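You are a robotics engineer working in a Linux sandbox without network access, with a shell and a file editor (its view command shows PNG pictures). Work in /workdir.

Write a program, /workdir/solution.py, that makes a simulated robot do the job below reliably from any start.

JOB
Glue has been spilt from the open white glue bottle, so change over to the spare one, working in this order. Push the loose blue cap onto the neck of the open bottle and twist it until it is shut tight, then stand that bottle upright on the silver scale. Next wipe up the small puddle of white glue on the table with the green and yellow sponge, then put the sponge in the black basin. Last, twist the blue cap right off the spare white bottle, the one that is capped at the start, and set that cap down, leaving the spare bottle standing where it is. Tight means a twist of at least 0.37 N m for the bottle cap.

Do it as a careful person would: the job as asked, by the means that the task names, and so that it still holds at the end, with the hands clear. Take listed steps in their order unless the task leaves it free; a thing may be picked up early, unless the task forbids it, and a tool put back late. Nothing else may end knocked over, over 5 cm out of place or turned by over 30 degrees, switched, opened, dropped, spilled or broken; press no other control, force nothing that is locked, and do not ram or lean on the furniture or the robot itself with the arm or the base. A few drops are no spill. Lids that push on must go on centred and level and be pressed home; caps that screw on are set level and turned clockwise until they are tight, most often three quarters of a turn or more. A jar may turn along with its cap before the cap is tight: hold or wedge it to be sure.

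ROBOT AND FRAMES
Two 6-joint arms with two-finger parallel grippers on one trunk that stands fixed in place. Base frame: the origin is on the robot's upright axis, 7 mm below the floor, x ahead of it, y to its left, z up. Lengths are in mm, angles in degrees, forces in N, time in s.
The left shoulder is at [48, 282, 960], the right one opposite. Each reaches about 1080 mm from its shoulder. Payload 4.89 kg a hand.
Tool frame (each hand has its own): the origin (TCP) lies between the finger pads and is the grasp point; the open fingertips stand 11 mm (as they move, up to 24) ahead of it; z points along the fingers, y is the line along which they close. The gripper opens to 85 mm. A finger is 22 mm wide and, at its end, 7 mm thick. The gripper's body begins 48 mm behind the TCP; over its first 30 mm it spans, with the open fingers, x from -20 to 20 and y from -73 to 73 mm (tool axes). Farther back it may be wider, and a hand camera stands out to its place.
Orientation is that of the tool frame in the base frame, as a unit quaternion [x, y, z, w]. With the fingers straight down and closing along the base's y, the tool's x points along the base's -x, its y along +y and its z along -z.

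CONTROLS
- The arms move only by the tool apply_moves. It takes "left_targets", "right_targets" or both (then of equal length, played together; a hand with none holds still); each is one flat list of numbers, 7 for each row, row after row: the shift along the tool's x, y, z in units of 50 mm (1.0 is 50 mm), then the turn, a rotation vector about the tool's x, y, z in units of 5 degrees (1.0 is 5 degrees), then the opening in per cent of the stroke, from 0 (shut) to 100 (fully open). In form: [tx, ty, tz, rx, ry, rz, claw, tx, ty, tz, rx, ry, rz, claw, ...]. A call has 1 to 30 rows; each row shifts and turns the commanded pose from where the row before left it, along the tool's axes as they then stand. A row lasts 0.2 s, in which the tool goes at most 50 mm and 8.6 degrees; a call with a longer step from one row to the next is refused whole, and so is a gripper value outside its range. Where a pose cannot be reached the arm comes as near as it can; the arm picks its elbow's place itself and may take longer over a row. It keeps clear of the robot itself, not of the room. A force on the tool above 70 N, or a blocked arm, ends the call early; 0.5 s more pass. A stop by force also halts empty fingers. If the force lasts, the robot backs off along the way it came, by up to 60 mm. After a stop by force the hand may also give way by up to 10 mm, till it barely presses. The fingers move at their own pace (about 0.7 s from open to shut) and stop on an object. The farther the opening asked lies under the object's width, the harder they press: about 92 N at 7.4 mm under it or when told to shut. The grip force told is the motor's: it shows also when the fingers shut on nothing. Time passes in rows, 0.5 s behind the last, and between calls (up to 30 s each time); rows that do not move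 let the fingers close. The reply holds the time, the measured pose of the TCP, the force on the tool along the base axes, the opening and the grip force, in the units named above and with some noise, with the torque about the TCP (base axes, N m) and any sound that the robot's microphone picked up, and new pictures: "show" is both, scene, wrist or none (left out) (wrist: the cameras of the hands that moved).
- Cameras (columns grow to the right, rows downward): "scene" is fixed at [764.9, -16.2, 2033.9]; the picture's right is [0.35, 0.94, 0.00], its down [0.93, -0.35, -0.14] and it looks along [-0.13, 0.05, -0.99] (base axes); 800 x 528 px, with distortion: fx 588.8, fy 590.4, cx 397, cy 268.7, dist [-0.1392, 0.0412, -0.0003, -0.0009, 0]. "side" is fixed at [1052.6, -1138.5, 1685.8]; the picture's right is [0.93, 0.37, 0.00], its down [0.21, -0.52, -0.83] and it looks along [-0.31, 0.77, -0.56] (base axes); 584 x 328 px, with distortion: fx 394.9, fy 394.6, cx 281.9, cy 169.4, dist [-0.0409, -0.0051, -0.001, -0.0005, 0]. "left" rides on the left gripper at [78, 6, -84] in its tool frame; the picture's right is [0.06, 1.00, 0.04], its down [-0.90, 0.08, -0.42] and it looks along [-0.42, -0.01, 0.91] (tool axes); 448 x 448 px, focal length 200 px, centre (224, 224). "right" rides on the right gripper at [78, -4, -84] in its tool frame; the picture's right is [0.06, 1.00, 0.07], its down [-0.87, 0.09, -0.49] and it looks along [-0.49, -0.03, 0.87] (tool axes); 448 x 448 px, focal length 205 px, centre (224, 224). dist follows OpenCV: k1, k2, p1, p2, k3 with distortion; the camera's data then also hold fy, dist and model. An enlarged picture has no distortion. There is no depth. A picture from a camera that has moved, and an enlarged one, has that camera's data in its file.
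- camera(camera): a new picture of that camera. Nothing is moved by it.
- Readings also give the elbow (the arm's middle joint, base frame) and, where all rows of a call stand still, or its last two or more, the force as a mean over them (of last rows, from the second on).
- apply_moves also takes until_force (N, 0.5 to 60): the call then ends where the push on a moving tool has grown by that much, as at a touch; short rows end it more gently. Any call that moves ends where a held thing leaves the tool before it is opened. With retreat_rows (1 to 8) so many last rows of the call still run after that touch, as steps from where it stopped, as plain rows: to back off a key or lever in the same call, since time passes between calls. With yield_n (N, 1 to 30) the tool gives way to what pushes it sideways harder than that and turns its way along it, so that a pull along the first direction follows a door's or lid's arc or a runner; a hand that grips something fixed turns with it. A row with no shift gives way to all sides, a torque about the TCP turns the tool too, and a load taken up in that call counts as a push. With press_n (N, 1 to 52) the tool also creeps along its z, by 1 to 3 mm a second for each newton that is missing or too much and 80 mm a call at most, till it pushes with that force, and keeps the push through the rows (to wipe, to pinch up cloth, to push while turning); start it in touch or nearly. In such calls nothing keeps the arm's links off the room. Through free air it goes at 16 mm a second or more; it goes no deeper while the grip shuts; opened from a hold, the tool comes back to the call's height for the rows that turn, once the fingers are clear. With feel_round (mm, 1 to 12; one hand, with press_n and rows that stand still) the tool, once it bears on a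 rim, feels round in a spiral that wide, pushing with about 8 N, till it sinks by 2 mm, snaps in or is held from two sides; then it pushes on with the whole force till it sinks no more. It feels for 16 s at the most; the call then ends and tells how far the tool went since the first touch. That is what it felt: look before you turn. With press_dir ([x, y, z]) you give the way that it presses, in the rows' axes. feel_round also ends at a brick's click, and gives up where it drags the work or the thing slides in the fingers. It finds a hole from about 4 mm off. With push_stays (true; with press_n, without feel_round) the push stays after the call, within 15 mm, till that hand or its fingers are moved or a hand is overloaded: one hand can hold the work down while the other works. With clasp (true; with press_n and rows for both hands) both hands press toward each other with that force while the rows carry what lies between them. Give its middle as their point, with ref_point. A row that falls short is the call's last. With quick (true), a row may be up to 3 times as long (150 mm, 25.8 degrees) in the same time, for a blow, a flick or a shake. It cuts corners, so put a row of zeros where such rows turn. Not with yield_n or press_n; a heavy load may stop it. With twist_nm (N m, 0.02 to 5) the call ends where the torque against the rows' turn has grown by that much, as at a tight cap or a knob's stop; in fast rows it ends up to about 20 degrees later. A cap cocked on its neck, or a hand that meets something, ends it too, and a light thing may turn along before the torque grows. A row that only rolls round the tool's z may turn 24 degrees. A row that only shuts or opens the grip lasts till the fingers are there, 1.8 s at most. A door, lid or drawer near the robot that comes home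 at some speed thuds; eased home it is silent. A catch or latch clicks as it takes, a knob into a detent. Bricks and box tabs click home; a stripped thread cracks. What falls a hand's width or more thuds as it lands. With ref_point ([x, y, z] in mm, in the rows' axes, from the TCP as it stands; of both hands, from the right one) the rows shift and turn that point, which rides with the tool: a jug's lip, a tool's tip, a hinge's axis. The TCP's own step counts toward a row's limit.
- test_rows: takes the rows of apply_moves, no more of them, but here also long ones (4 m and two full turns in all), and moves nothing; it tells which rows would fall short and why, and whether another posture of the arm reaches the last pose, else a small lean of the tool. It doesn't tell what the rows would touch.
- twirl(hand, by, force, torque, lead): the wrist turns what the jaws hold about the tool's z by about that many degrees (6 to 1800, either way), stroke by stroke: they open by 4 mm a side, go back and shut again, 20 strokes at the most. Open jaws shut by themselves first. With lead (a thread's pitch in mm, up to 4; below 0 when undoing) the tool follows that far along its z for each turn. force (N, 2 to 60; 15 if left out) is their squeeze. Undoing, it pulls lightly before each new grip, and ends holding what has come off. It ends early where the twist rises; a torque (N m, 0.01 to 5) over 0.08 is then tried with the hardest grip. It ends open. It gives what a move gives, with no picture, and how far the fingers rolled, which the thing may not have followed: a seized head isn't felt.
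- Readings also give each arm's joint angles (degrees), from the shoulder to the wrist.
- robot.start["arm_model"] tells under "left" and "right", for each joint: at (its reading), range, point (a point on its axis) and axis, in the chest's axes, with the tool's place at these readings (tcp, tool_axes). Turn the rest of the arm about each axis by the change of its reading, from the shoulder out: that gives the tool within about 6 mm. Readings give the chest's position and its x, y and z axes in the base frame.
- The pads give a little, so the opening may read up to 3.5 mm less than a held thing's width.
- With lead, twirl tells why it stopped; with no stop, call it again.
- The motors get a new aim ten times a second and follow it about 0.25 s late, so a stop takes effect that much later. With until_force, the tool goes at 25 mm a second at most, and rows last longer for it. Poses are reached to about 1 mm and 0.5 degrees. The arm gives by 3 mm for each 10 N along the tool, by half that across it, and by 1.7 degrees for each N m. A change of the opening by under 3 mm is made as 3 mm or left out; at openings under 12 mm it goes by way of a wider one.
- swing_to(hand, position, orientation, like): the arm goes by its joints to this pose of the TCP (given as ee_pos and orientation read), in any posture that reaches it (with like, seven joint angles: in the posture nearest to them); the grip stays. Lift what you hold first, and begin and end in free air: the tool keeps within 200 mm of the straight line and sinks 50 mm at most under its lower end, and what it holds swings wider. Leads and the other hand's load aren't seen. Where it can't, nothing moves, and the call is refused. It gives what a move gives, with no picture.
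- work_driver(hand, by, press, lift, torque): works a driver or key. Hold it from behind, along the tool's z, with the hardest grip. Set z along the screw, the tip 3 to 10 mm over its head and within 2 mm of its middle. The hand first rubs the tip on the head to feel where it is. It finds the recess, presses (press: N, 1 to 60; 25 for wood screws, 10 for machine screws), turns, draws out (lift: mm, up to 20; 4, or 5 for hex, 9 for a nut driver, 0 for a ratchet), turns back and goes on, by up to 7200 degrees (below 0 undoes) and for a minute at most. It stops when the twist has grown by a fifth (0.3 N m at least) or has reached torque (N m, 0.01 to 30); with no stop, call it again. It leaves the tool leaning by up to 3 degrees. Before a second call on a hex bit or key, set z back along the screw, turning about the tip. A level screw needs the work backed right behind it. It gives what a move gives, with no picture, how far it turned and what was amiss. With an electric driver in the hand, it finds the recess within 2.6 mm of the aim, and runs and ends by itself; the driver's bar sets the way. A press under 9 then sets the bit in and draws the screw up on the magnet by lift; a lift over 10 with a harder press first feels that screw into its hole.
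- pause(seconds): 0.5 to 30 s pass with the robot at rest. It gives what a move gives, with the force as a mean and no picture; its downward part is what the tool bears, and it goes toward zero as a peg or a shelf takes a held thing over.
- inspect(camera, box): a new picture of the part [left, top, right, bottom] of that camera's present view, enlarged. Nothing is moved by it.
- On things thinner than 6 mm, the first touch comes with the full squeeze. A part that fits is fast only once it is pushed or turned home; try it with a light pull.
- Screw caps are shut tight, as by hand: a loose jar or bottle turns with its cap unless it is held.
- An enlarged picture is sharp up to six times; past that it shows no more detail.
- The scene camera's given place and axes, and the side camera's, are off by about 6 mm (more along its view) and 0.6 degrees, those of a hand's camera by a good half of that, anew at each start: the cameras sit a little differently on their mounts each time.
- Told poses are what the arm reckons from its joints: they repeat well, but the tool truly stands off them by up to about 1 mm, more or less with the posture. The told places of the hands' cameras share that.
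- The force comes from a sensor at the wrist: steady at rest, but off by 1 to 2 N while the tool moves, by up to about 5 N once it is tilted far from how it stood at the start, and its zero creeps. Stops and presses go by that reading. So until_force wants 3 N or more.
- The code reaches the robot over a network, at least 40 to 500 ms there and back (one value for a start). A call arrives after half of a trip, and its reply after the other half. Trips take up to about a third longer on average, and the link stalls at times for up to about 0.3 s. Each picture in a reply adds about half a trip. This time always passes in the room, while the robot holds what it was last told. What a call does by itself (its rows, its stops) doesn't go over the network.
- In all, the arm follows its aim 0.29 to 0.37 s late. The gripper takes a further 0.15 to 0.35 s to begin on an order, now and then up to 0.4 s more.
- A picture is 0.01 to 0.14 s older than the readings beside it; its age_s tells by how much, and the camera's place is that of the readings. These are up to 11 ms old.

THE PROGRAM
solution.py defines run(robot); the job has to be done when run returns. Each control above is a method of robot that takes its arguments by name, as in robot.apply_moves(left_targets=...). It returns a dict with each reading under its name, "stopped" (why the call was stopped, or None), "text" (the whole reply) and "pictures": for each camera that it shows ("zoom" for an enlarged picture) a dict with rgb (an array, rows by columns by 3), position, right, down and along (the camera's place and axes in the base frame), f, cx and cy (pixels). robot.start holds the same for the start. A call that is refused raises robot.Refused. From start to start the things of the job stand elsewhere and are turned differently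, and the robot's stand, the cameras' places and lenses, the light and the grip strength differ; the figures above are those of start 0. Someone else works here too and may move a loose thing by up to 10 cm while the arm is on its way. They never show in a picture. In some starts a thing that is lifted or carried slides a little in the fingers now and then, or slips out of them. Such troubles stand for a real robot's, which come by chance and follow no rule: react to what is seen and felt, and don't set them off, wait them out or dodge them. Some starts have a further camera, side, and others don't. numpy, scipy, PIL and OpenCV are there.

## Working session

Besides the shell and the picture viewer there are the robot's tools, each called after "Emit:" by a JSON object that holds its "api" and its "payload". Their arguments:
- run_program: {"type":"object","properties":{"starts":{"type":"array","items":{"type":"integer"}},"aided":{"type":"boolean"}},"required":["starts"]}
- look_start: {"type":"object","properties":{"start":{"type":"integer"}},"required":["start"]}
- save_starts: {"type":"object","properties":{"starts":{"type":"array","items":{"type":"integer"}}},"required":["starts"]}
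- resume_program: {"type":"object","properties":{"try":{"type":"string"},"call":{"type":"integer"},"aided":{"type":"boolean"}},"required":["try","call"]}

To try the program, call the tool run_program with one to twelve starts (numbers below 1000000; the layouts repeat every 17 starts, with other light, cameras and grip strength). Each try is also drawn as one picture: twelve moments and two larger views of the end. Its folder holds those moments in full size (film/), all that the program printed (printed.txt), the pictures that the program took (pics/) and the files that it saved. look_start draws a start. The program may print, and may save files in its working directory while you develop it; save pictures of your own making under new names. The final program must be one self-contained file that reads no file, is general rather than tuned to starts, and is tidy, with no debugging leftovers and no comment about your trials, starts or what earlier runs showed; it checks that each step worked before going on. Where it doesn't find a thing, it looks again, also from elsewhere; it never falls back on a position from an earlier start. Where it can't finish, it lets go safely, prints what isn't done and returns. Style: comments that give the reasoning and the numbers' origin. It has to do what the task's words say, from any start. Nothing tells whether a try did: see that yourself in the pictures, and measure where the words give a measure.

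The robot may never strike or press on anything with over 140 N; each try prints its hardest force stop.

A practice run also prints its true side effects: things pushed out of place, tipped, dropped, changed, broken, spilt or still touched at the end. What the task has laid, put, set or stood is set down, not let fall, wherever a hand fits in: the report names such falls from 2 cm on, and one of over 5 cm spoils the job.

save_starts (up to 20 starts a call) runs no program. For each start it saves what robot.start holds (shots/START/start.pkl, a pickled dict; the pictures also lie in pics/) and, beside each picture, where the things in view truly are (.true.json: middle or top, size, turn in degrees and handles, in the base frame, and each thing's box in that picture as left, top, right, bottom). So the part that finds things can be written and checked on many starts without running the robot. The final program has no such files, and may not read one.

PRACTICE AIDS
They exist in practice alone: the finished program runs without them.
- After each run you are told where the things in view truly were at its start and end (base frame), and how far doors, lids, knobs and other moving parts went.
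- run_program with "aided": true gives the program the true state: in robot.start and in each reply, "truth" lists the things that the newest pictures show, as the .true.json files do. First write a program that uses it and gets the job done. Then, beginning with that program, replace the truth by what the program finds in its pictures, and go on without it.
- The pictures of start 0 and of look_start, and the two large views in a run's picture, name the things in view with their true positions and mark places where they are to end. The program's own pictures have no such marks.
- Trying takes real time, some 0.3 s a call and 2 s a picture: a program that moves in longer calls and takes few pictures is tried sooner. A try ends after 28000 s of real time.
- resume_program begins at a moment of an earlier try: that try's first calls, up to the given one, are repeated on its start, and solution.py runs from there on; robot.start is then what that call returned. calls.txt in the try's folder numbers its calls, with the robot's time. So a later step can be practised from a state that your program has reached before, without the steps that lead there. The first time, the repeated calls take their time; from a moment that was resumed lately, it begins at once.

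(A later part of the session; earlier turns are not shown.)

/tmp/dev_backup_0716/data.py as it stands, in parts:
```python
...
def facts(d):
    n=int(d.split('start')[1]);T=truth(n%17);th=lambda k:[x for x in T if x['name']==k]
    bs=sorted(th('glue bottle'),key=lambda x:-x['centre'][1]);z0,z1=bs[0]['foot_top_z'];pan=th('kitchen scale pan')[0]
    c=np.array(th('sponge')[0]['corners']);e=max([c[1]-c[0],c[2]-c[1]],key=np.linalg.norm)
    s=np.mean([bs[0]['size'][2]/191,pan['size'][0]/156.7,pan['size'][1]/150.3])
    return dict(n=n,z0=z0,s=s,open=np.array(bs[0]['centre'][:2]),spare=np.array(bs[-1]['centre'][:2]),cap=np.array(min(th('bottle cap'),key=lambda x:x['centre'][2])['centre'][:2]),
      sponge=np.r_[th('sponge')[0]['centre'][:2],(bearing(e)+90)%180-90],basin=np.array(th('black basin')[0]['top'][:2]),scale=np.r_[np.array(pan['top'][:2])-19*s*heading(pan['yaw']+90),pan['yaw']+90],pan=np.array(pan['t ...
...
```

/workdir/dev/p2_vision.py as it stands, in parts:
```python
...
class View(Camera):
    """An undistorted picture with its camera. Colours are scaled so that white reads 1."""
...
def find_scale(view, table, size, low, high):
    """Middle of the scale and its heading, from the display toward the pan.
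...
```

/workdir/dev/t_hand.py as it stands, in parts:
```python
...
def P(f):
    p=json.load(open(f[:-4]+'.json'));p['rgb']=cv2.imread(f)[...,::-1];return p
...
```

Emit:
{"api": "run_program", "payload": {"starts": [126,127,128,129,130,131,132,133,134,135,136,137]}}

```text
start 126: the program ran to its end; ended at 423 s after 231 calls; force stops 0; side effects: none; picture: runs/039_start126/film.png
truly, at the start (base frame, mm): glue bottle middle [773.0, 96.0, 880.0], turned 163.0 degrees; kitchen scale pan top [762.0, 306.0, 807.0], turned -78.0 degrees; sponge middle [753.0, -60.0, 805.0]; black basin top [624.0, -442.0, 792.0], turned -85.0 degrees; glue bottle middle [658.0, -137.0, 880.0], turned 148.0 degrees; bottle cap middle [658.0, -137.0, 968.0], turned 148.0 degrees; basin middle [624.0, -442.0, 856.0], turned -85.0 degrees; tuck flap middle [835.0, -103.0, 801.0], turned to 0.0 degrees (shut 0.0, open 90.0); crumpled tissue middle [570.0, -511.0, 804.0], turned -85.0 degrees; tuck flap middle [832.0, -100.0, 800.0], turned to 0.0 degrees (shut 0.0, open 90.0); outer dust flap middle [888.0, -375.0, 799.0], turned to -0.0 degrees (shut 0.0, open 90.0); kitchen scale tare button middle [668.0, 229.0, 808.0], slid to -0.0 (shut 0.0, open 2.0); outer dust flap middle [894.0, -378.0, 800.0], turned to -0.0 degrees (shut 0.0, open 90.0); lid panel middle [894.0, -106.0, 800.0], turned to 0.2 degrees (shut 0.0, open -90.0); lid panel middle [897.0, -109.0, 801.0], turned to 0.1 degrees (shut 0.0, open -90.0); bottle cap middle [649.0, 141.0, 796.0], turned -125.0 degrees
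truly, at the end (base frame, mm): glue bottle middle [759.0, 309.0, 899.0], turned 162.0 degrees; kitchen scale pan top [762.0, 306.0, 807.0], turned -78.0 degrees; sponge middle [635.0, -436.0, 809.0]; black basin top [624.0, -442.0, 792.0], turned -85.0 degrees; glue bottle middle [658.0, -136.0, 880.0], turned 149.0 degrees; bottle cap middle [759.0, 309.0, 987.0], turned 157.0 degrees; basin middle [624.0, -442.0, 856.0], turned -85.0 degrees
truly, parts that move: tuck flap turns from 0 (shut) to 90 (open) degrees: 0 at the start, 0 to 0 on the way, 0 at the end; tuck flap turns from 0 (shut) to 90 (open) degrees: 0 at the start, 0 to 0 on the way, 0 at the end; outer dust flap turns from 0 (shut) to 90 (open) degrees: -0 at the start, -0 to -0 on the way, -0 at the end; kitchen scale tare button slides from 0 (shut) to 2 (open) mm: -0 at the start, -0 to -0 on the way, -0 at the end; outer dust flap turns from 0 (shut) to 90 (open) degrees: -0 at the start, -0 to -0 on the way, -0 at the end; lid panel turns from 0 (shut) to -90 (open) degrees: 0.2 at the start, 0.2 to 0.2 on the way, 0.2 at the end; lid panel turns from 0 (shut) to -90 (open) degrees: 0.1 at the start, 0.1 to 0.1 on the way, 0.1 at the end; lid panel turns from 0 (shut) to -90 (open) degrees: 0.1 at the start, 0.1 to 0.1 on the way, 0.1 at the end
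Done: find the things
Done: cap the open bottle
Done: stand it on the scale
Done: wipe up the glue
Done: put the sponge in the basin
Done: take the spare bottle's cap off and set it down

start 127: the program ran to its end; ended at 414 s after 225 calls; force stops 0; side effects: none; picture: runs/039_start127/film.png
truly, at the start (base frame, mm): glue bottle middle [757.0, 46.0, 910.0], turned -96.0 degrees; kitchen scale pan top [747.0, 389.0, 835.0], turned -110.0 degrees; sponge middle [604.0, -76.0, 833.0]; black basin top [659.0, -381.0, 819.0], turned -74.0 degrees; glue bottle middle [746.0, -67.0, 910.0], turned 170.0 degrees; bottle cap middle [746.0, -67.0, 1000.0], turned 170.0 degrees; basin middle [659.0, -381.0, 885.0], turned -74.0 degrees; bottle cap middle [640.0, 237.0, 824.0], turned -112.0 degrees; kitchen scale tare button middle [623.0, 372.0, 836.0], slid to -0.0 (shut 0.0, open 2.0); crumpled tissue middle [618.0, -461.0, 832.0], turned -74.0 degrees; kitchen scale middle [729.0, 396.0, 825.0], turned -110.0 degrees
truly, at the end (base frame, mm): glue bottle middle [746.0, 393.0, 929.0], turned -96.0 degrees; kitchen scale pan top [747.0, 389.0, 835.0], turned -110.0 degrees; sponge middle [669.0, -367.0, 837.0]; black basin top [659.0, -381.0, 819.0], turned -74.0 degrees; glue bottle middle [747.0, -67.0, 910.0], turned 171.0 degrees; bottle cap middle [746.0, 393.0, 1019.0], turned 140.0 degrees; basin middle [659.0, -381.0, 885.0], turned -74.0 degrees; kitchen scale tare button middle [623.0, 372.0, 836.0], slid to -0.0 (shut 0.0, open 2.0); crumpled tissue middle [618.0, -461.0, 832.0], turned -74.0 degrees
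truly, parts that move: kitchen scale tare button slides from 0 (shut) to 2 (open) mm: -0 at the start, -0 to -0 on the way, -0 at the end; tuck flap turns from 0 (shut) to 90 (open) degrees: 0 at the start, 0 to 0 on the way, 0 at the end; tuck flap turns from 0 (shut) to 90 (open) degrees: 0 at the start, 0 to 0 on the way, 0 at the end; tuck flap turns from 0 (shut) to 90 (open) degrees: 0 at the start, 0 to 0 on the way, 0 at the end; lid panel turns from 0 (shut) to -90 (open) degrees: 0.2 at the start, 0.2 to 0.2 on the way, 0.2 at the end; lid panel turns from 0 (shut) to -90 (open) degrees: 0.1 at the start, 0.1 to 0.1 on the way, 0.1 at the end; lid panel turns from 0 (shut) to -90 (open) degrees: 0.1 at the start, 0.1 to 0.1 on the way, 0.1 at the end; front panel turns from 180 (shut) to 0 (open) degrees: 180 at the start, 180 to 180 on the way, 180 at the end
Done: find the things
Done: cap the open bottle
Done: stand it on the scale
Done: wipe up the glue
Done: put the sponge in the basin
Done: take the spare bottle's cap off and set it down

start 128: the program ran to its end; ended at 398 s after 227 calls; force stops 0; side effects: none; picture: runs/039_start128/film.png
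truly, at the start (base frame, mm): glue bottle middle [760.0, 207.0, 904.0], turned -69.0 degrees; kitchen scale pan top [687.0, 433.0, 828.0], turned -72.0 degrees; sponge middle [543.0, -89.0, 826.0]; black basin top [635.0, -347.0, 812.0], turned -106.0 degrees; glue bottle middle [685.0, -81.0, 904.0], turned 6.0 degrees; bottle cap middle [685.0, -81.0, 995.0], turned 6.0 degrees; basin middle [635.0, -347.0, 879.0], turned -106.0 degrees; crumpled tissue middle [556.0, -393.0, 825.0], turned -106.0 degrees; kitchen scale tare button middle [600.0, 342.0, 829.0], slid to -0.0 (shut 0.0, open 2.0); bottle cap middle [586.0, 241.0, 817.0], turned -120.0 degrees
truly, at the end (base frame, mm): glue bottle middle [689.0, 435.0, 924.0], turned -71.0 degrees; kitchen scale pan top [687.0, 433.0, 828.0], turned -72.0 degrees; sponge middle [650.0, -340.0, 830.0]; black basin top [635.0, -347.0, 812.0], turned -106.0 degrees; glue bottle middle [687.0, -81.0, 904.0], turned 7.0 degrees; bottle cap middle [689.0, 435.0, 1014.0], turned 144.0 degrees; basin middle [635.0, -347.0, 879.0], turned -106.0 degrees; kitchen scale tare button middle [600.0, 342.0, 829.0], slid to -0.0 (shut 0.0, open 2.0); crumpled tissue middle [556.0, -393.0, 825.0], turned -106.0 degrees
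truly, parts that move: kitchen scale tare button slides from 0 (shut) to 2 (open) mm: -0 at the start, -0 to -0 on the way, -0 at the end; outer dust flap turns from 0 (shut) to 90 (open) degrees: 0 at the start, 0 to 0 on the way, -0 at the end; outer side panel turns from 180 (shut) to 90 (open) degrees: 180 at the start, 180 to 180.1 on the way, 180 at the end; tuck flap turns from 0 (shut) to 90 (open) degrees: 0 at the start, 0 to 0 on the way, 0 at the end; tuck flap turns from 0 (shut) to 90 (open) degrees: 0 at the start, 0 to 0 on the way, 0 at the end; outer bottom flap turns from 0 (shut) to 90 (open) degrees: 0 at the start, 0 to 0 on the way, 0 at the end; lid panel turns from 0 (shut) to -90 (open) degrees: 0.2 at the start, 0 to 0.2 on the way, 0 at the end; lid panel turns from 0 (shut) to -90 (open) degrees: 0.2 at the start, 0.2 to 0.2 on the way, 0.2 at the end
Done: find the things
Done: cap the open bottle
Done: stand it on the scale
Done: wipe up the glue
Done: put the sponge in the basin
Done: take the spare bottle's cap off and set it down

start 129: the program ran to its end; ended at 488 s after 227 calls; force stops 0; side effects: none; picture: runs/039_start129/film.png
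truly, at the start (base frame, mm): glue bottle middle [684.0, 193.0, 801.0], turned 120.0 degrees; kitchen scale pan top [679.0, 363.0, 736.0], turned -97.0 degrees; sponge middle [656.0, -78.0, 733.0]; black basin top [695.0, -314.0, 721.0], turned -78.0 degrees; glue bottle middle [763.0, -58.0, 801.0], turned -98.0 degrees; outer bottom flap middle [681.0, 595.0, 814.0], turned to 0.0 degrees (shut 0.0, open 90.0); outer side panel middle [620.0, 605.0, 814.0], turned to 180.1 degrees (shut 180.0, open 90.0); kitchen scale middle [662.0, 365.0, 727.0], turned -97.0 degrees; kitchen scale tare button middle [576.0, 323.0, 736.0], slid to -0.0 (shut 0.0, open 2.0); outer dust flap middle [553.0, 612.0, 814.0], turned to 0.0 degrees (shut 0.0, open 90.0); bottle cap middle [763.0, -57.0, 880.0], turned -98.0 degrees; outer dust flap middle [555.0, 614.0, 812.0], turned to 0.0 degrees (shut 0.0, open 90.0); back bottom flap middle [699.0, 662.0, 813.0], turned to -0.0 degrees (shut 0.0, open 90.0); back bottom flap middle [701.0, 664.0, 811.0], turned to 0.0 degrees (shut 0.0, open 90.0); lid panel middle [802.0, 310.0, 719.0], turned to 0.2 degrees (shut 0.0, open -90.0); tuck flap middle [772.0, 262.0, 719.0], turned to 0.0 degrees (shut 0.0, open 90.0)
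truly, at the end (base frame, mm): glue bottle middle [680.0, 362.0, 819.0], turned 120.0 degrees; kitchen scale pan top [679.0, 363.0, 736.0], turned -97.0 degrees; sponge middle [703.0, -302.0, 737.0]; black basin top [695.0, -314.0, 721.0], turned -78.0 degrees; glue bottle middle [763.0, -58.0, 801.0], turned -99.0 degrees; bottle cap middle [680.0, 362.0, 898.0], turned 162.0 degrees
truly, parts that move: outer bottom flap turns from 0 (shut) to 90 (open) degrees: 0 at the start, 0 to 0 on the way, 0 at the end; outer side panel turns from 180 (shut) to 90 (open) degrees: 180.1 at the start, 180.1 to 180.1 on the way, 180.1 at the end; kitchen scale tare button slides from 0 (shut) to 2 (open) mm: -0 at the start, -0 to -0 on the way, -0 at the end; outer dust flap turns from 0 (shut) to 90 (open) degrees: 0 at the start, 0 to 0 on the way, 0 at the end; outer dust flap turns from 0 (shut) to 90 (open) degrees: 0 at the start, 0 to 0 on the way, 0 at the end; back bottom flap turns from 0 (shut) to 90 (open) degrees: -0 at the start, -0 to -0 on the way, -0 at the end; back bottom flap turns from 0 (shut) to 90 (open) degrees: 0 at the start, 0 to 0 on the way, 0 at the end; lid panel turns from 0 (shut) to -90 (open) degrees: 0.2 at the start, 0.2 to 0.2 on the way, 0.2 at the end
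Done: find the things
Done: cap the open bottle
Done: stand it on the scale
Done: wipe up the glue
Done: put the sponge in the basin
Done: take the spare bottle's cap off and set it down

start 130: the program ran to its end; ended at 405 s after 261 calls; force stops 0; side effects: sponge was laid on the spill, not wiped over it; picture: runs/039_start130/film.png
truly, at the start (base frame, mm): glue bottle middle [725.0, 167.0, 892.0], turned -2.0 degrees; kitchen scale pan top [748.0, 419.0, 818.0], turned -78.0 degrees; sponge middle [638.0, -100.0, 816.0]; black basin top [681.0, -368.0, 803.0], turned -92.0 degrees; glue bottle middle [769.0, -75.0, 892.0], turned 72.0 degrees; bottle cap middle [769.0, -75.0, 981.0], turned 72.0 degrees; bottle cap middle [626.0, 228.0, 807.0], turned -128.0 degrees; kitchen scale tare button middle [652.0, 340.0, 819.0], slid to -0.0 (shut 0.0, open 2.0); kitchen scale middle [729.0, 415.0, 808.0], turned -78.0 degrees; basin middle [681.0, -368.0, 867.0], turned -92.0 degrees; crumpled tissue middle [617.0, -430.0, 815.0], turned -92.0 degrees
truly, at the end (base frame, mm): glue bottle middle [607.0, 249.0, 892.0], turned 1.0 degrees; kitchen scale pan top [748.0, 419.0, 818.0], turned -78.0 degrees; sponge middle [638.0, -100.0, 816.0]; black basin top [681.0, -368.0, 803.0], turned -92.0 degrees; glue bottle middle [769.0, -75.0, 892.0], turned 72.0 degrees; bottle cap middle [607.0, 249.0, 981.0], turned 137.0 degrees; basin middle [681.0, -368.0, 867.0], turned -92.0 degrees; bottle cap middle [769.0, -75.0, 981.0], turned 72.0 degrees; kitchen scale tare button middle [652.0, 340.0, 819.0], slid to -0.0 (shut 0.0, open 2.0)
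truly, parts that move: kitchen scale tare button slides from 0 (shut) to 2 (open) mm: -0 at the start, -0 to -0 on the way, -0 at the end; tuck flap turns from 0 (shut) to 90 (open) degrees: 0 at the start, 0 to 0 on the way, 0 at the end; tuck flap turns from 0 (shut) to 90 (open) degrees: 0 at the start, 0 to 0 on the way, 0 at the end; outer dust flap turns from 0 (shut) to 90 (open) degrees: 0 at the start, 0 to 0 on the way, 0 at the end; tuck flap turns from 0 (shut) to 90 (open) degrees: 0 at the start, 0 to 0 on the way, 0 at the end; lid panel turns from 0 (shut) to -90 (open) degrees: 0.2 at the start, 0.2 to 0.2 on the way, 0.2 at the end; lid panel turns from 0 (shut) to -90 (open) degrees: 0.1 at the start, 0.1 to 0.1 on the way, 0.1 at the end; lid panel turns from 0 (shut) to -90 (open) degrees: 0 at the start, 0 to 0 on the way, 0 at the end
Done: find the things
Done: cap the open bottle
Trying to stand it on the scale: the left arm has no clear way
Trying to stand it on the scale: the left arm has no clear way
Trying to stand it on the scale: the left arm has no clear way
Trying to stand it on the scale: the left arm has no clear way
Trying to stand it on the scale: the left arm has no clear way
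Trying to stand it on the scale: the left arm has no clear way
Not done: stand it on the scale; wipe up the glue; put the sponge in the basin; take the spare bottle's cap off and set it down

start 131: the program ran to its end; ended at 462 s after 240 calls; force stops 0; side effects: none; picture: runs/039_start131/film.png
truly, at the start (base frame, mm): glue bottle middle [754.0, 113.0, 863.0], turned 125.0 degrees; kitchen scale pan top [770.0, 340.0, 790.0], turned -91.0 degrees; sponge middle [699.0, -178.0, 789.0]; black basin top [701.0, -429.0, 775.0], turned -107.0 degrees; glue bottle middle [809.0, -153.0, 863.0], turned -82.0 degrees; bottle cap middle [809.0, -153.0, 950.0], turned -82.0 degrees; basin middle [701.0, -429.0, 839.0], turned -107.0 degrees; crumpled tissue middle [625.0, -472.0, 788.0], turned -107.0 degrees
truly, at the end (base frame, mm): glue bottle middle [775.0, 345.0, 882.0], turned 115.0 degrees; kitchen scale pan top [770.0, 340.0, 790.0], turned -91.0 degrees; sponge middle [714.0, -418.0, 793.0]; black basin top [701.0, -429.0, 775.0], turned -107.0 degrees; glue bottle middle [810.0, -153.0, 863.0], turned -81.0 degrees; bottle cap middle [775.0, 345.0, 969.0], turned 159.0 degrees
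truly, parts that move: kitchen scale tare button slides from 0 (shut) to 2 (open) mm: -0 at the start, -0 to -0 on the way, -0 at the end; tuck flap turns from 0 (shut) to 90 (open) degrees: 0 at the start, 0 to 0 on the way, 0 at the end; tuck flap turns from 0 (shut) to 90 (open) degrees: 0 at the start, 0 to 0 on the way, 0 at the end; tuck flap turns from 0 (shut) to 90 (open) degrees: 0 at the start, 0 to 0 on the way, 0 at the end; lid panel turns from 0 (shut) to -90 (open) degrees: 0 at the start, 0 to 0 on the way, 0 at the end; lid panel turns from 0 (shut) to -90 (open) degrees: 0.2 at the start, 0.2 to 0.2 on the way, 0.2 at the end; lid panel turns from 0 (shut) to -90 (open) degrees: 0.1 at the start, 0.1 to 0.1 on the way, 0.1 at the end; lid panel turns from 0 (shut) to -90 (open) degrees: 0.1 at the start, 0.1 to 0.1 on the way, 0.1 at the end
Done: find the things
Done: cap the open bottle
Done: stand it on the scale
Done: wipe up the glue
Done: put the sponge in the basin
Done: take the spare bottle's cap off and set it down

start 132: the program ran to its end; ended at 492 s after 246 calls; force stops 0; side effects: none; picture: runs/039_start132/film.png
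truly, at the start (base frame, mm): glue bottle middle [703.0, 271.0, 816.0], turned -171.0 degrees; kitchen scale pan top [727.0, 418.0, 748.0], turned -105.0 degrees; sponge middle [650.0, -1.0, 745.0]; black basin top [685.0, -259.0, 733.0], turned -92.0 degrees; glue bottle middle [765.0, 103.0, 816.0], turned 24.0 degrees; kitchen scale tare button middle [615.0, 392.0, 748.0], slid to -0.0 (shut 0.0, open 2.0); bottle cap middle [765.0, 103.0, 898.0], turned 24.0 degrees; outer dust flap middle [605.0, 690.0, 830.0], turned to 0.0 degrees (shut 0.0, open 90.0); bottle cap middle [620.0, 273.0, 737.0], turned -100.0 degrees; kitchen scale middle [710.0, 422.0, 739.0], turned -105.0 degrees; outer side panel middle [674.0, 679.0, 830.0], turned to 180.0 degrees (shut 180.0, open 90.0); outer bottom flap middle [737.0, 664.0, 830.0], turned to 0.0 degrees (shut 0.0, open 90.0)
truly, at the end (base frame, mm): glue bottle middle [721.0, 416.0, 834.0], turned -173.0 degrees; kitchen scale pan top [727.0, 418.0, 748.0], turned -105.0 degrees; sponge middle [700.0, -258.0, 749.0]; black basin top [685.0, -259.0, 733.0], turned -92.0 degrees; glue bottle middle [765.0, 103.0, 816.0], turned 24.0 degrees; bottle cap middle [721.0, 416.0, 916.0], turned 164.0 degrees
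truly, parts that move: kitchen scale tare button slides from 0 (shut) to 2 (open) mm: -0 at the start, -0 to -0 on the way, -0 at the end; outer dust flap turns from 0 (shut) to 90 (open) degrees: 0 at the start, 0 to 0 on the way, 0 at the end; outer side panel turns from 180 (shut) to 90 (open) degrees: 180 at the start, 180 to 180 on the way, 180 at the end; outer bottom flap turns from 0 (shut) to 90 (open) degrees: 0 at the start, 0 to 0 on the way, 0 at the end; tuck flap turns from 0 (shut) to 90 (open) degrees: -0.1 at the start, -0.5 to -0.1 on the way, -0.5 at the end; lid panel turns from 0 (shut) to -90 (open) degrees: 0.4 at the start, 0.4 to 0.5 on the way, 0.5 at the end; tuck flap turns from 0 (shut) to 90 (open) degrees: 0 at the start, 0 to 0 on the way, 0 at the end; tuck flap turns from 0 (shut) to 90 (open) degrees: 0 at the start, 0 to 0 on the way, 0 at the end
Done: find the things
Done: cap the open bottle
Done: stand it on the scale
Done: wipe up the glue
Done: put the sponge in the basin
Done: take the spare bottle's cap off and set it down

start 133: the program ran to its end; ended at 445 s after 226 calls; force stops 0; side effects: none; picture: runs/039_start133/film.png
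truly, at the start (base frame, mm): glue bottle middle [775.0, 118.0, 894.0], turned 158.0 degrees; kitchen scale pan top [751.0, 374.0, 819.0], turned -87.0 degrees; sponge middle [597.0, -93.0, 817.0]; black basin top [654.0, -391.0, 804.0], turned -101.0 degrees; glue bottle middle [720.0, -139.0, 894.0], turned -68.0 degrees; bottle cap middle [720.0, -139.0, 983.0], turned -68.0 degrees; bottle cap middle [632.0, 199.0, 808.0], turned -143.0 degrees; kitchen scale tare button middle [644.0, 311.0, 820.0], slid to -0.0 (shut 0.0, open 2.0); basin middle [654.0, -391.0, 869.0], turned -101.0 degrees; kitchen scale middle [732.0, 373.0, 809.0], turned -87.0 degrees
truly, at the end (base frame, mm): glue bottle middle [752.0, 372.0, 913.0], turned 158.0 degrees; kitchen scale pan top [751.0, 374.0, 819.0], turned -87.0 degrees; sponge middle [676.0, -385.0, 821.0]; black basin top [654.0, -391.0, 804.0], turned -101.0 degrees; glue bottle middle [721.0, -139.0, 894.0], turned -68.0 degrees; bottle cap middle [752.0, 372.0, 1002.0], turned 114.0 degrees; basin middle [654.0, -391.0, 869.0], turned -101.0 degrees; kitchen scale tare button middle [644.0, 311.0, 820.0], slid to -0.0 (shut 0.0, open 2.0); crumpled tissue middle [582.0, -443.0, 816.0], turned -101.0 degrees
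truly, parts that move: kitchen scale tare button slides from 0 (shut) to 2 (open) mm: -0 at the start, -0 to -0 on the way, -0 at the end; tuck flap turns from 0 (shut) to 90 (open) degrees: 0 at the start, 0 to 0 on the way, 0 at the end; tuck flap turns from 0 (shut) to 90 (open) degrees: 0 at the start, 0 to 0 on the way, 0 at the end; outer dust flap turns from 0 (shut) to 90 (open) degrees: 0 at the start, 0 to 0 on the way, -0 at the end; lid panel turns from 0 (shut) to -90 (open) degrees: 0.2 at the start, 0.2 to 0.2 on the way, 0.2 at the end; lid panel turns from 0 (shut) to -90 (open) degrees: 0.1 at the start, 0.1 to 0.1 on the way, 0.1 at the end; lid panel turns from 0 (shut) to -90 (open) degrees: 0.1 at the start, 0.1 to 0.1 on the way, 0.1 at the end; outer side panel turns from 180 (shut) to 90 (open) degrees: 180 at the start, 180 to 180.1 on the way, 180 at the end
Done: find the things
Done: cap the open bottle
Done: stand it on the scale
Done: wipe up the glue
Done: put the sponge in the basin
Done: take the spare bottle's cap off and set it down

start 134: the program ran to its end; ended at 519 s after 250 calls; force stops 0; side effects: none; picture: runs/039_start134/film.png
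truly, at the start (base frame, mm): glue bottle middle [795.0, 252.0, 797.0], turned 141.0 degrees; kitchen scale pan top [724.0, 454.0, 731.0], turned -69.0 degrees; sponge middle [650.0, -7.0, 729.0]; black basin top [697.0, -250.0, 717.0], turned -94.0 degrees; glue bottle middle [764.0, 119.0, 797.0], turned -82.0 degrees; bottle cap middle [764.0, 119.0, 877.0], turned -82.0 degrees; basin middle [697.0, -250.0, 775.0], turned -94.0 degrees; kitchen scale tare button middle [651.0, 371.0, 731.0], slid to -0.0 (shut 0.0, open 2.0); bottle cap middle [635.0, 267.0, 721.0], turned -36.0 degrees; crumpled tissue middle [638.0, -304.0, 728.0], turned -94.0 degrees; kitchen scale middle [708.0, 448.0, 722.0], turned -69.0 degrees; outer dust flap middle [616.0, 670.0, 810.0], turned to 0.0 degrees (shut 0.0, open 90.0); outer side panel middle [682.0, 659.0, 810.0], turned to 180.0 degrees (shut 180.0, open 90.0); outer bottom flap middle [743.0, 645.0, 810.0], turned to 0.0 degrees (shut 0.0, open 90.0)
truly, at the end (base frame, mm): glue bottle middle [721.0, 458.0, 814.0], turned 140.0 degrees; kitchen scale pan top [724.0, 454.0, 731.0], turned -69.0 degrees; sponge middle [712.0, -252.0, 732.0]; black basin top [697.0, -250.0, 717.0], turned -94.0 degrees; glue bottle middle [765.0, 119.0, 797.0], turned -81.0 degrees; bottle cap middle [721.0, 458.0, 894.0], turned -131.0 degrees
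truly, parts that move: kitchen scale tare button slides from 0 (shut) to 2 (open) mm: -0 at the start, -0 to -0 on the way, -0 at the end; outer dust flap turns from 0 (shut) to 90 (open) degrees: 0 at the start, 0 to 0 on the way, 0 at the end; outer side panel turns from 180 (shut) to 90 (open) degrees: 180 at the start, 179.8 to 180 on the way, 179.8 at the end; outer bottom flap turns from 0 (shut) to 90 (open) degrees: 0 at the start, 0 to 0 on the way, 0 at the end; tuck flap turns from 0 (shut) to 90 (open) degrees: -0.4 at the start, -0.4 to -0.4 on the way, -0.4 at the end; tuck flap turns from 0 (shut) to 90 (open) degrees: 0 at the start, 0 to 0 on the way, 0 at the end; tuck flap turns from 0 (shut) to 90 (open) degrees: 0 at the start, 0 to 0 on the way, 0 at the end; lid panel turns from 0 (shut) to -90 (open) degrees: 0.6 at the start, 0.6 to 0.6 on the way, 0.6 at the end
Done: find the things
Done: cap the open bottle
Trying to stand it on the scale: the left hand did not arrive (stopped in row 2 (left hand): the held thing left the tool; the commanded pose is now the measured one)
Done: stand it on the scale
Done: wipe up the glue
Done: put the sponge in the basin
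Done: take the spare bottle's cap off and set it down

start 135: the program ran to its end; ended at 442 s after 247 calls; force stops 0; side effects: none; picture: runs/039_start135/film.png
truly, at the start (base frame, mm): glue bottle middle [819.0, 177.0, 801.0], turned -81.0 degrees; kitchen scale pan top [790.0, 338.0, 734.0], turned -86.0 degrees; sponge middle [658.0, -102.0, 733.0]; black basin top [723.0, -326.0, 721.0], turned -74.0 degrees; glue bottle middle [764.0, -62.0, 801.0], turned -10.0 degrees; outer dust flap middle [660.0, 610.0, 814.0], turned to 0.0 degrees (shut 0.0, open 90.0); outer side panel middle [726.0, 598.0, 814.0], turned to 180.0 degrees (shut 180.0, open 90.0); kitchen scale tare button middle [695.0, 281.0, 735.0], slid to -0.0 (shut 0.0, open 2.0); outer bottom flap middle [787.0, 582.0, 814.0], turned to 0.0 degrees (shut 0.0, open 90.0); kitchen scale middle [773.0, 337.0, 726.0], turned -86.0 degrees; bottle cap middle [764.0, -62.0, 880.0], turned -10.0 degrees; bottle cap middle [679.0, 206.0, 725.0], turned -75.0 degrees; back bottom flap middle [810.0, 648.0, 813.0], turned to -0.0 degrees (shut 0.0, open 90.0); back bottom flap middle [812.0, 650.0, 811.0], turned to 0.0 degrees (shut 0.0, open 90.0); basin middle [723.0, -326.0, 779.0], turned -74.0 degrees; glued carton middle [718.0, 713.0, 810.0], turned -101.0 degrees
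truly, at the end (base frame, mm): glue bottle middle [794.0, 343.0, 818.0], turned -81.0 degrees; kitchen scale pan top [790.0, 338.0, 734.0], turned -86.0 degrees; sponge middle [729.0, -313.0, 736.0]; black basin top [723.0, -326.0, 721.0], turned -74.0 degrees; glue bottle middle [764.0, -62.0, 801.0], turned -10.0 degrees
truly, parts that move: outer dust flap turns from 0 (shut) to 90 (open) degrees: 0 at the start, 0 to 0 on the way, -0 at the end; outer side panel turns from 180 (shut) to 90 (open) degrees: 180 at the start, 180 to 180 on the way, 180 at the end; kitchen scale tare button slides from 0 (shut) to 2 (open) mm: -0 at the start, -0 to -0 on the way, -0 at the end; outer bottom flap turns from 0 (shut) to 90 (open) degrees: 0 at the start, 0 to 0 on the way, 0 at the end; back bottom flap turns from 0 (shut) to 90 (open) degrees: -0 at the start, -0 to -0 on the way, -0 at the end; back bottom flap turns from 0 (shut) to 90 (open) degrees: 0 at the start, 0 to 0 on the way, 0 at the end; tuck flap turns from 0 (shut) to 90 (open) degrees: 0 at the start, 0 to 0 on the way, 0 at the end; tuck flap turns from 0 (shut) to 90 (open) degrees: 0 at the start, 0 to 0 on the way, 0 at the end
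Done: find the things
Done: cap the open bottle
Done: stand it on the scale
Done: wipe up the glue
Done: put the sponge in the basin
Done: take the spare bottle's cap off and set it down

start 136: the program ran to its end; ended at 406 s after 227 calls; force stops 0; side effects: none; picture: runs/039_start136/film.png
truly, at the start (base frame, mm): glue bottle middle [795.0, 79.0, 918.0], turned 118.0 degrees; kitchen scale pan top [757.0, 370.0, 842.0], turned -83.0 degrees; sponge middle [667.0, -118.0, 839.0]; black basin top [729.0, -420.0, 826.0], turned -79.0 degrees; glue bottle middle [800.0, -118.0, 918.0], turned 16.0 degrees; bottle cap middle [800.0, -118.0, 1008.0], turned 16.0 degrees; bottle cap middle [643.0, 183.0, 831.0], turned -142.0 degrees; kitchen scale tare button middle [654.0, 298.0, 843.0], slid to -0.0 (shut 0.0, open 2.0); basin middle [729.0, -420.0, 892.0], turned -79.0 degrees; crumpled tissue middle [680.0, -497.0, 839.0], turned -79.0 degrees
truly, at the end (base frame, mm): glue bottle middle [758.0, 372.0, 938.0], turned 117.0 degrees; kitchen scale pan top [757.0, 370.0, 842.0], turned -83.0 degrees; sponge middle [739.0, -415.0, 844.0]; black basin top [729.0, -420.0, 826.0], turned -79.0 degrees; glue bottle middle [801.0, -118.0, 918.0], turned 16.0 degrees; bottle cap middle [758.0, 372.0, 1028.0], turned 118.0 degrees; kitchen scale tare button middle [654.0, 298.0, 843.0], slid to -0.0 (shut 0.0, open 2.0); basin middle [729.0, -420.0, 892.0], turned -79.0 degrees
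truly, parts that move: kitchen scale tare button slides from 0 (shut) to 2 (open) mm: -0 at the start, -0 to -0 on the way, -0 at the end; tuck flap turns from 0 (shut) to 90 (open) degrees: 0 at the start, 0 to 0 on the way, 0 at the end; tuck flap turns from 0 (shut) to 90 (open) degrees: 0 at the start, 0 to 0 on the way, 0 at the end; tuck flap turns from 0 (shut) to 90 (open) degrees: 0 at the start, 0 to 0 on the way, 0 at the end; lid panel turns from 0 (shut) to -90 (open) degrees: 0.3 at the start, 0.3 to 0.3 on the way, 0.3 at the end; outer dust flap turns from 0 (shut) to 90 (open) degrees: 0 at the start, 0 to 0 on the way, 0 at the end; lid panel turns from 0 (shut) to -90 (open) degrees: 0.2 at the start, 0.2 to 0.2 on the way, 0.2 at the end; lid panel turns from 0 (shut) to -90 (open) degrees: 0.1 at the start, 0.1 to 0.1 on the way, 0.1 at the end
Done: find the things
Done: cap the open bottle
Done: stand it on the scale
Done: wipe up the glue
Done: put the sponge in the basin
Done: take the spare bottle's cap off and set it down

start 137: the program ran to its end; ended at 399 s after 228 calls; force stops 0; side effects: none; picture: runs/039_start137/film.png
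truly, at the start (base frame, mm): glue bottle middle [740.0, 214.0, 912.0], turned -93.0 degrees; kitchen scale pan top [773.0, 408.0, 835.0], turned -80.0 degrees; sponge middle [693.0, -99.0, 833.0]; black basin top [709.0, -346.0, 819.0], turned -84.0 degrees; glue bottle middle [809.0, -71.0, 912.0], turned -71.0 degrees; bottle cap middle [809.0, -71.0, 1003.0], turned -71.0 degrees; bottle cap middle [636.0, 249.0, 824.0], turned -123.0 degrees; kitchen scale tare button middle [673.0, 329.0, 836.0], slid to -0.0 (shut 0.0, open 2.0)
truly, at the end (base frame, mm): glue bottle middle [776.0, 407.0, 931.0], turned -92.0 degrees; kitchen scale pan top [773.0, 408.0, 835.0], turned -80.0 degrees; sponge middle [722.0, -334.0, 838.0]; black basin top [709.0, -346.0, 819.0], turned -84.0 degrees; glue bottle middle [809.0, -71.0, 912.0], turned -71.0 degrees; bottle cap middle [776.0, 407.0, 1022.0], turned 110.0 degrees; basin middle [709.0, -346.0, 886.0], turned -84.0 degrees; kitchen scale tare button middle [673.0, 329.0, 836.0], slid to -0.0 (shut 0.0, open 2.0); crumpled tissue middle [654.0, -418.0, 832.0], turned -84.0 degrees
truly, parts that move: kitchen scale tare button slides from 0 (shut) to 2 (open) mm: -0 at the start, -0 to -0 on the way, -0 at the end; tuck flap turns from 0 (shut) to 90 (open) degrees: 0 at the start, 0 to 0 on the way, 0 at the end; tuck flap turns from 0 (shut) to 90 (open) degrees: 0 at the start, 0 to 0 on the way, 0 at the end; tuck flap turns from 0 (shut) to 90 (open) degrees: 0 at the start, 0 to 0 on the way, 0 at the end; outer dust flap turns from 0 (shut) to 90 (open) degrees: 0 at the start, 0 to 0 on the way, -0 at the end; lid panel turns from 0 (shut) to -90 (open) degrees: 0.2 at the start, 0.2 to 0.2 on the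 way, 0.2 at the end; lid panel turns from 0 (shut) to -90 (open) degrees: 0.1 at the start, 0.1 to 0.1 on the way, 0.1 at the end; lid panel turns from 0 (shut) to -90 (open) degrees: 0 at the start, 0 to 0 on the way, 0 at the end
Done: find the things
Done: cap the open bottle
Done: stand it on the scale
Done: wipe up the glue
Done: put the sponge in the basin
Done: take the spare bottle's cap off and set it down
```

```bash
cd /workdir; cat dev/t_hand.py | head -30; cat dev/p9_dev.py; ls runs/039_start130/pics | grep png | tr '\n' ' '; grep -n inspect runs/039_start130/calls.txt | cut -c1-110 | head -60
```

```text
import sys,json,glob,re,numpy as np,cv2
sys.path.insert(0,'/workdir');sys.path.insert(0,'/workdir/dev')
exec(''.join(open('/workdir/dev/'+f).read() for f in('p1_arm.py','p2_vision.py')))
from mont import mont
def P(f):
    p=json.load(open(f[:-4]+'.json'));p['rgb']=cv2.imread(f)[...,::-1];return p
def hand(f):
    import os
    d=os.path.dirname(f);d=d if d.endswith('pics') else d+'/pics'
    p=P(f);p0=P(d+'/000_left.png');C=lambda p:np.array([p[k] for k in('right','down','along')]).T
    R=C(p)@C(p0).T@np.diag([-1.,1,-1]);return View(p),np.array(p['position'])-R@[78,6,-84]
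if __name__=='__main__':
  ims=[]
  for f,s in(('103/pics/095',1),('103/pics/149',1),('103/pics/200',1),('104/pics/097',.875),('104/pics/150',.875)):
    v,tcp=hand('runs/026_start'+f+'_zoom.png');foot=tcp-[0,0,25]
    print(f,(find_blue(v,foot,25,foot[2],foot[2]+17*s,20.6*s,slack=.2) or [None])[0],foot)
    ims.append(np.clip(v.rgb[...,::-1]**.5*230,0,255).astype(np.uint8));b=blueness(v.rgb)
    ims.append(np.dstack([np.clip(b*600,0,255)]*2+[(b>.13)*255]).astype(np.uint8))
  mont(ims[::2]+ims[1::2],5,h=270)

# ---- dev tracing (not in the final file)
import time as _t, traceback as _tb, json as _json
np.set_printoptions(precision=1,suppress=True,linewidth=250)
_log=open('log.txt','w');_depth=[0];_st={'n':0,'pic':0}
def _f(x):
    if isinstance(x,Arm): return x.side[0].upper()
    if isinstance(x,Load): return f'{x.name} w{x.width:.1f} f{x.foot}'
    if isinstance(x,(float,np.floating)): return f'{x:.1f}'
    if isinstance(x,np.ndarray): return str(x) if x.size<9 else f'<{len(x)}>'
    if isinstance(x,(list,tuple)): return '('+','.join(_f(y) for y in x[:8])+')'
    if isinstance(x,Camera): return 'v'
    return str(x)
def LOG(*a): _log.write(' '*_depth[0]+' '.join(str(x) for x in a)+'\n');_log.flush()
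def _wrap(cls,name,after=None):
    fn=getattr(cls,name) if cls else globals()[name]
    def w(*a,**k):
        LOG(f"[{_st['n']}]",name,*[_f(x) for x in a[1 if cls else 0:]],*[f'{q}={_f(v)}' for q,v in k.items()]);_depth[0]+=1
        try:
            r=fn(*a,**k)
            if r is not None: LOG('->',_f(r))
            if after: LOG('=',after(*a))
            return r
        except Exception as e: LOG('!!',repr(e));raise
        finally: _depth[0]-=1
    if cls: setattr(cls,name,w)
    else: globals()[name]=w
_as=lambda a,*_:f"p{a.pose} F{a.reading('force')} Mz {a.reading('moment')[2]} gap {a.gap} ff {a.reading('finger_force')} t {a.readings['time_s']}"
for _n in 'grip touch_down screw weigh swing wait'.split(): _wrap(Arm,_n,_as)
for _n in 'travel plan_hold plan_landing sight feel'.split(): _wrap(Bench,_n)
for _n in 'survey gauge circle true_up'.split(): _wrap(Bench,_n,lambda b,*_:f"z{b.table:.1f} s{b.size:.3f} "+' '.join(f'{k}{v}' for k,v in b.places.items())+f' {list(b.capped.values())} L{b.left.mount_error} R{b.right.mount_error} S{b.scene_error[:2]}')
for _n in [n for n in vars(Job) if not n.startswith('_') and n not in('cap_level','wide','grips','sight_cap','pan','check_load','wound','cap_load','bottle_load')]: _wrap(Job,_n)
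_wrap(None,'find_glue');_wrap(Job,'sight_cap',lambda j,a:_f(a.load))
_call=Arm.call
def _c(self,control,**k):
    r=_call(self,control,**k);_st['n']+=1
    ex=[l for l in r['text'].split('\n') if l and not l.startswith(('left_','right_','chest','time_s'))]
    if control=='inspect':
        p=r['pictures']['zoom'];tag=f"z{_st['n']:03d}_{k['camera']}";LOG('pic',tag)
        cv2.imwrite(tag+'.png',p['rgb'][...,::-1]);d={q:np.asarray(v).tolist() for q,v in p.items() if q!='rgb'}
        b=_st['bench'];a={'left':b.left,'right':b.right}.get(k['camera'])
        d.update(table=b.table,size=b.size,err=(a.mount_error if a else b.scene_error).tolist(),places={q:np.asarray(v).tolist() for q,v in b.places.items()})
        if a: d.update(tcp=a.pose.tolist(),R=a.axes.tolist())
        _json.dump(d,open(tag+'.json','w'))
    else:
        ex=[l.split('; the commanded')[0] for l in ex if 'joints allow' not in l]
        if ex: LOG('  say:',' | '.join(ex)[:200])
    for t in r.get('truth') or []:
        if t['name'] in('glue bottle','bottle cap','sponge'):
            key=f"{t['name']} {t.get('centre')} {t.get('yaw')} {t.get('tilt')}"
            if key not in _st: _st[key]=1;LOG(f"   truth[{_st['n']}]",key)
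    return r
Arm.call=_c
_bi=Bench.__init__
def _b(self,robot): _st['bench']=self;_bi(self,robot)
Bench.__init__=_b
_run=run
def run(robot):
    try: _run(robot)
    except SystemError: pass
    except Exception: print(_tb.format_exc()[-900:])
    print('t',_st['bench'].left.readings['time_s'],'calls',_st['n'],'cpu %.0f'%_t.process_time())
# ---- injected troubles for testing: INJECT maps layout's spare-bottle key -> action
000_left.png 000_right.png 000_scene.png 000_side.png 003_zoom.png 004_zoom.png 005_zoom.png 006_zoom.png 010_zoom.png 013_zoom.png 017_zoom.png 020_zoom.png 022_zoom.png 023_zoom.png 024_zoom.png 025_zoom.png 027_zoom.png 028_zoom.png 029_zoom.png 030_zoom.png 042_zoom.png 044_zoom.png 049_zoom.png 052_zoom.png 061_zoom.png 062_zoom.png 063_zoom.png 064_zoom.png 068_zoom.png 069_zoom.png 073_zoom.png 076_zoom.png 084_zoom.png 088_zoom.png 090_zoom.png 092_zoom.png 096_zoom.png 097_zoom.png 109_zoom.png 117_zoom.png 118_zoom.png 119_zoom.png 120_zoom.png 122_zoom.png 125_zoom.png 129_zoom.png 137_zoom.png 138_zoom.png 139_zoom.png 140_zoom.png 148_zoom.png 149_zoom.png 150_zoom.png 151_zoom.png 153_zoom.png 157_zoom.png 160_zoom.png 168_zoom.png 169_zoom.png 170_zoom.png 171_zoom.png 179_zoom.png 180_zoom.png 181_zoom.png 182_zoom.png 184_zoom.png 188_zoom.png 191_zoom.png 199_zoom.png 200_zoom.png 201_zoom.png 202_zoom.png 210_zoom.png 211_zoom.png 212_zoom.png 213_zoom.png 215_zoom.png 218_zoom.png 221_zoom.png 229_zoom.png 230_zoom.png 231_zoom.png 232_zoom.png 240_zoom.png 241_zoom.png 242_zoom.png 243_zoom.png 245_zoom.png 248_zoom.png 251_zoom.png 259_zoom.png 260_zoom.png 261_zoom.png 262_zoom.png 270_zoom.png 271_zoom.png 272_zoom.png 273_zoom.png 275_zoom.png 278_zoom.png 281_zoom.png 289_zoom.png 290_zoom.png 291_zoom.png 292_zoom.png 3:3 4.2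 s inspect
4:4 4.6 s inspect
5:5 5.0 s inspect
6:6 6.2 s inspect
9:9 10.8 s inspect
11:11 15.6 s inspect
14:14 24.0 s inspect
16:16 28.8 s inspect
18:18 32.5 s inspect
19:19 33.0 s inspect
20:20 33.3 s inspect
21:21 33.8 s inspect
22:22 34.6 s inspect
23:23 35.0 s inspect
24:24 35.3 s inspect
25:25 35.7 s inspect
34:34 57.6 s inspect
36:36 62.5 s inspect
39:39 70.9 s inspect
41:41 75.7 s inspect
48:48 90.6 s inspect
49:49 91.0 s inspect
50:50 91.3 s inspect
51:51 92.1 s inspect
54:54 99.0 s inspect
55:55 99.4 s inspect
58:58 103.8 s inspect
61:61 107.1 s inspect
67:67 121.2 s inspect
70:70 126.7 s inspect
72:72 128.7 s inspect
74:74 130.7 s inspect
77:77 133.9 s inspect
78:78 134.3 s inspect
88:88 161.0 s inspect
94:94 177.5 s inspect
95:95 177.9 s inspect
96:96 178.3 s inspect
97:97 179.1 s inspect
99:99 182.7 s inspect
102:102 186.0 s inspect
105:105 189.4 s inspect
112:112 201.2 s inspect
113:113 201.7 s inspect
114:114 202.0 s inspect
115:115 202.8 s inspect
122:122 216.7 s inspect
123:123 217.0 s inspect
124:124 217.4 s inspect
125:125 218.1 s inspect
127:127 221.4 s inspect
130:130 225.3 s inspect
133:133 228.5 s inspect
140:140 239.5 s inspect
141:141 239.9 s inspect
142:142 240.3 s inspect
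143:143 241.1 s inspect
150:150 254.8 s inspect
151:151 255.2 s inspect
152:152 255.5 s inspect
```

View /workdir/runs/039_start130/film.png

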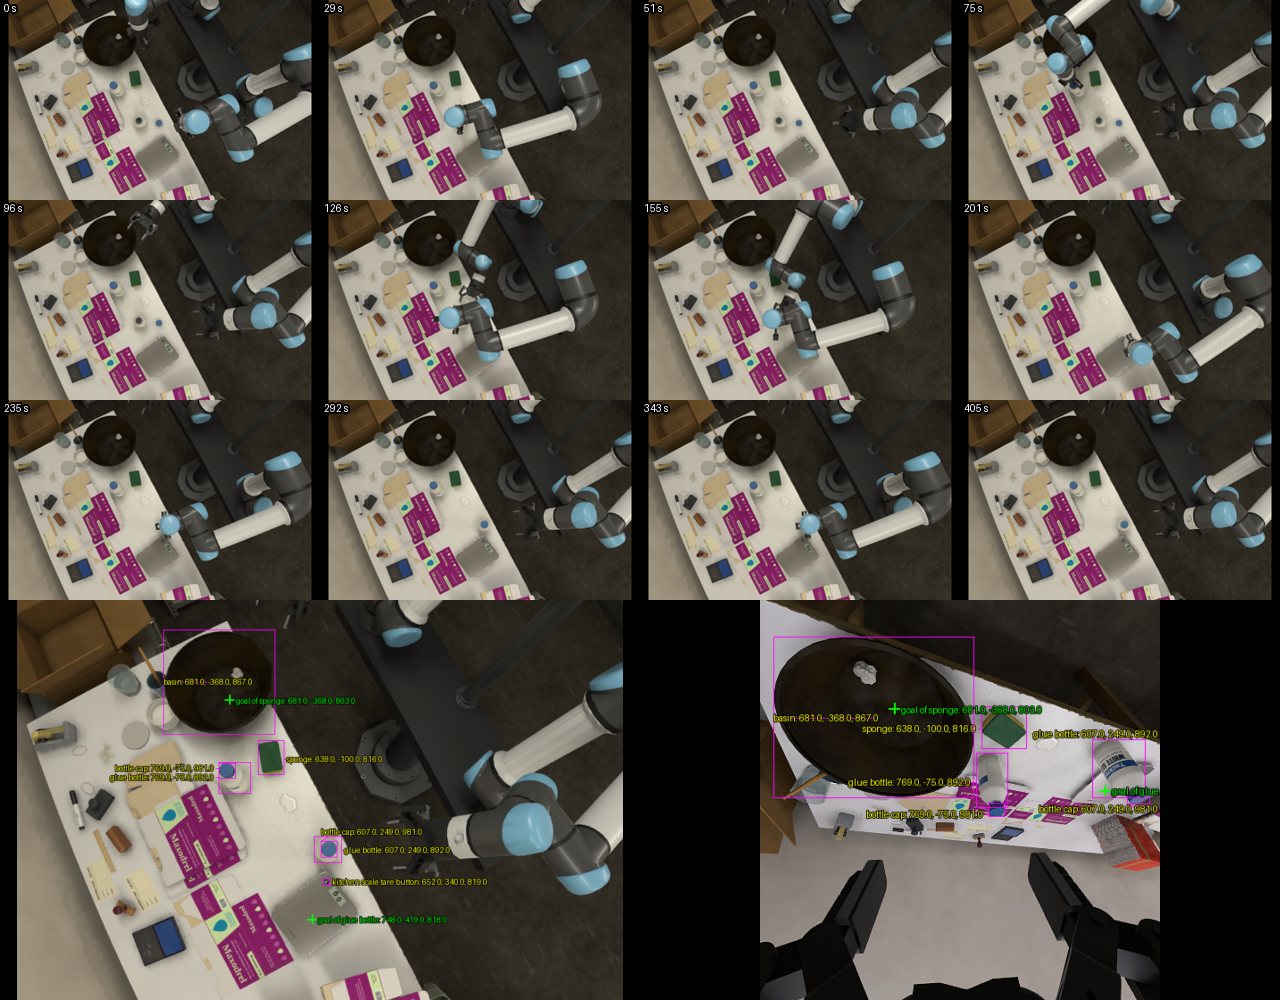

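```bash
cd /workdir && cat dev/data.py | head -40; cat > /tmp/s.py <<'E'
import sys; sys.path.insert(0,'/workdir/dev')
from t_hand import *
from data import facts
d='runs/039_start130';F=facts(d);z=F['z0'];s=(z-7)/812;print(z,s)
for k in (3,4,5,23,24,25,61,62,63,117,118,119,148):
    v=View(P(f'{d}/pics/{k:03d}_zoom.png'));print(k,v.rgb.shape,find_scale(v,z,s,(450,-650),(1000,700)))
E
python3 /tmp/s.py; sed -n 105,113p runs/039_start130/calls.txt | cut -c1-150
```

```text
import glob,json,cv2,numpy as np,time
exec(open('/workdir/dev/p1_arm.py').read()+open('/workdir/dev/p2_vision.py').read())
from common import pic,truth
np.set_printoptions(precision=1,suppress=True,linewidth=200)
RUNS=sorted(glob.glob('/workdir/runs/01[12]_*'))
def view(d,tag,err=np.zeros(6)):
    p=pic(f'{d}/c_{tag}.png');return View(p,p.get('R',np.eye(3)),err)
def facts(d):
    n=int(d.split('start')[1]);T=truth(n%17);th=lambda k:[x for x in T if x['name']==k]
    bs=sorted(th('glue bottle'),key=lambda x:-x['centre'][1]);z0,z1=bs[0]['foot_top_z'];pan=th('kitchen scale pan')[0]
    c=np.array(th('sponge')[0]['corners']);e=max([c[1]-c[0],c[2]-c[1]],key=np.linalg.norm)
    s=np.mean([bs[0]['size'][2]/191,pan['size'][0]/156.7,pan['size'][1]/150.3])
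    return dict(n=n,z0=z0,s=s,open=np.array(bs[0]['centre'][:2]),spare=np.array(bs[-1]['centre'][:2]),cap=np.array(min(th('bottle cap'),key=lambda x:x['centre'][2])['centre'][:2]),
      sponge=np.r_[th('sponge')[0]['centre'][:2],(bearing(e)+90)%180-90],basin=np.array(th('black basin')[0]['top'][:2]),scale=np.r_[np.array(pan['top'][:2])-19*s*heading(pan['yaw']+90),pan['yaw']+90],pan=np.array(pan['top']))
LOW,HIGH=(450,-650),(950,650)
799.0 0.9753694581280788
3 (525, 800, 3) [732.2 407.2  10. ]
4 (448, 448, 3) [727.6 419.9  12. ]
5 (448, 448, 3) [723.6 413.9  12. ]
23 (525, 800, 3) [732.2 407.2  10. ]
24 (448, 448, 3) [727.6 419.9  12. ]
25 (448, 448, 3) [723.6 413.9  12. ]
61 (525, 800, 3) [732.2 407.2  10. ]
62 (448, 448, 3) [727.6 419.9  12. ]
63 (448, 448, 3) [723.6 415.9  12. ]
117 (525, 800, 3) [732.2 407.2  10. ]
118 (448, 448, 3) [725.6 419.9  12. ]
119 (448, 448, 3) None
148 (525, 800, 3) [732.2 407.2  10. ]
105 189.4 s inspect
106 190.9 s apply_moves
107 193.2 s apply_moves
108 194.4 s apply_moves
109 195.8 s apply_moves
110 197.2 s apply_moves
111 201.0 s apply_moves
112 201.2 s inspect
113 201.7 s inspect
```

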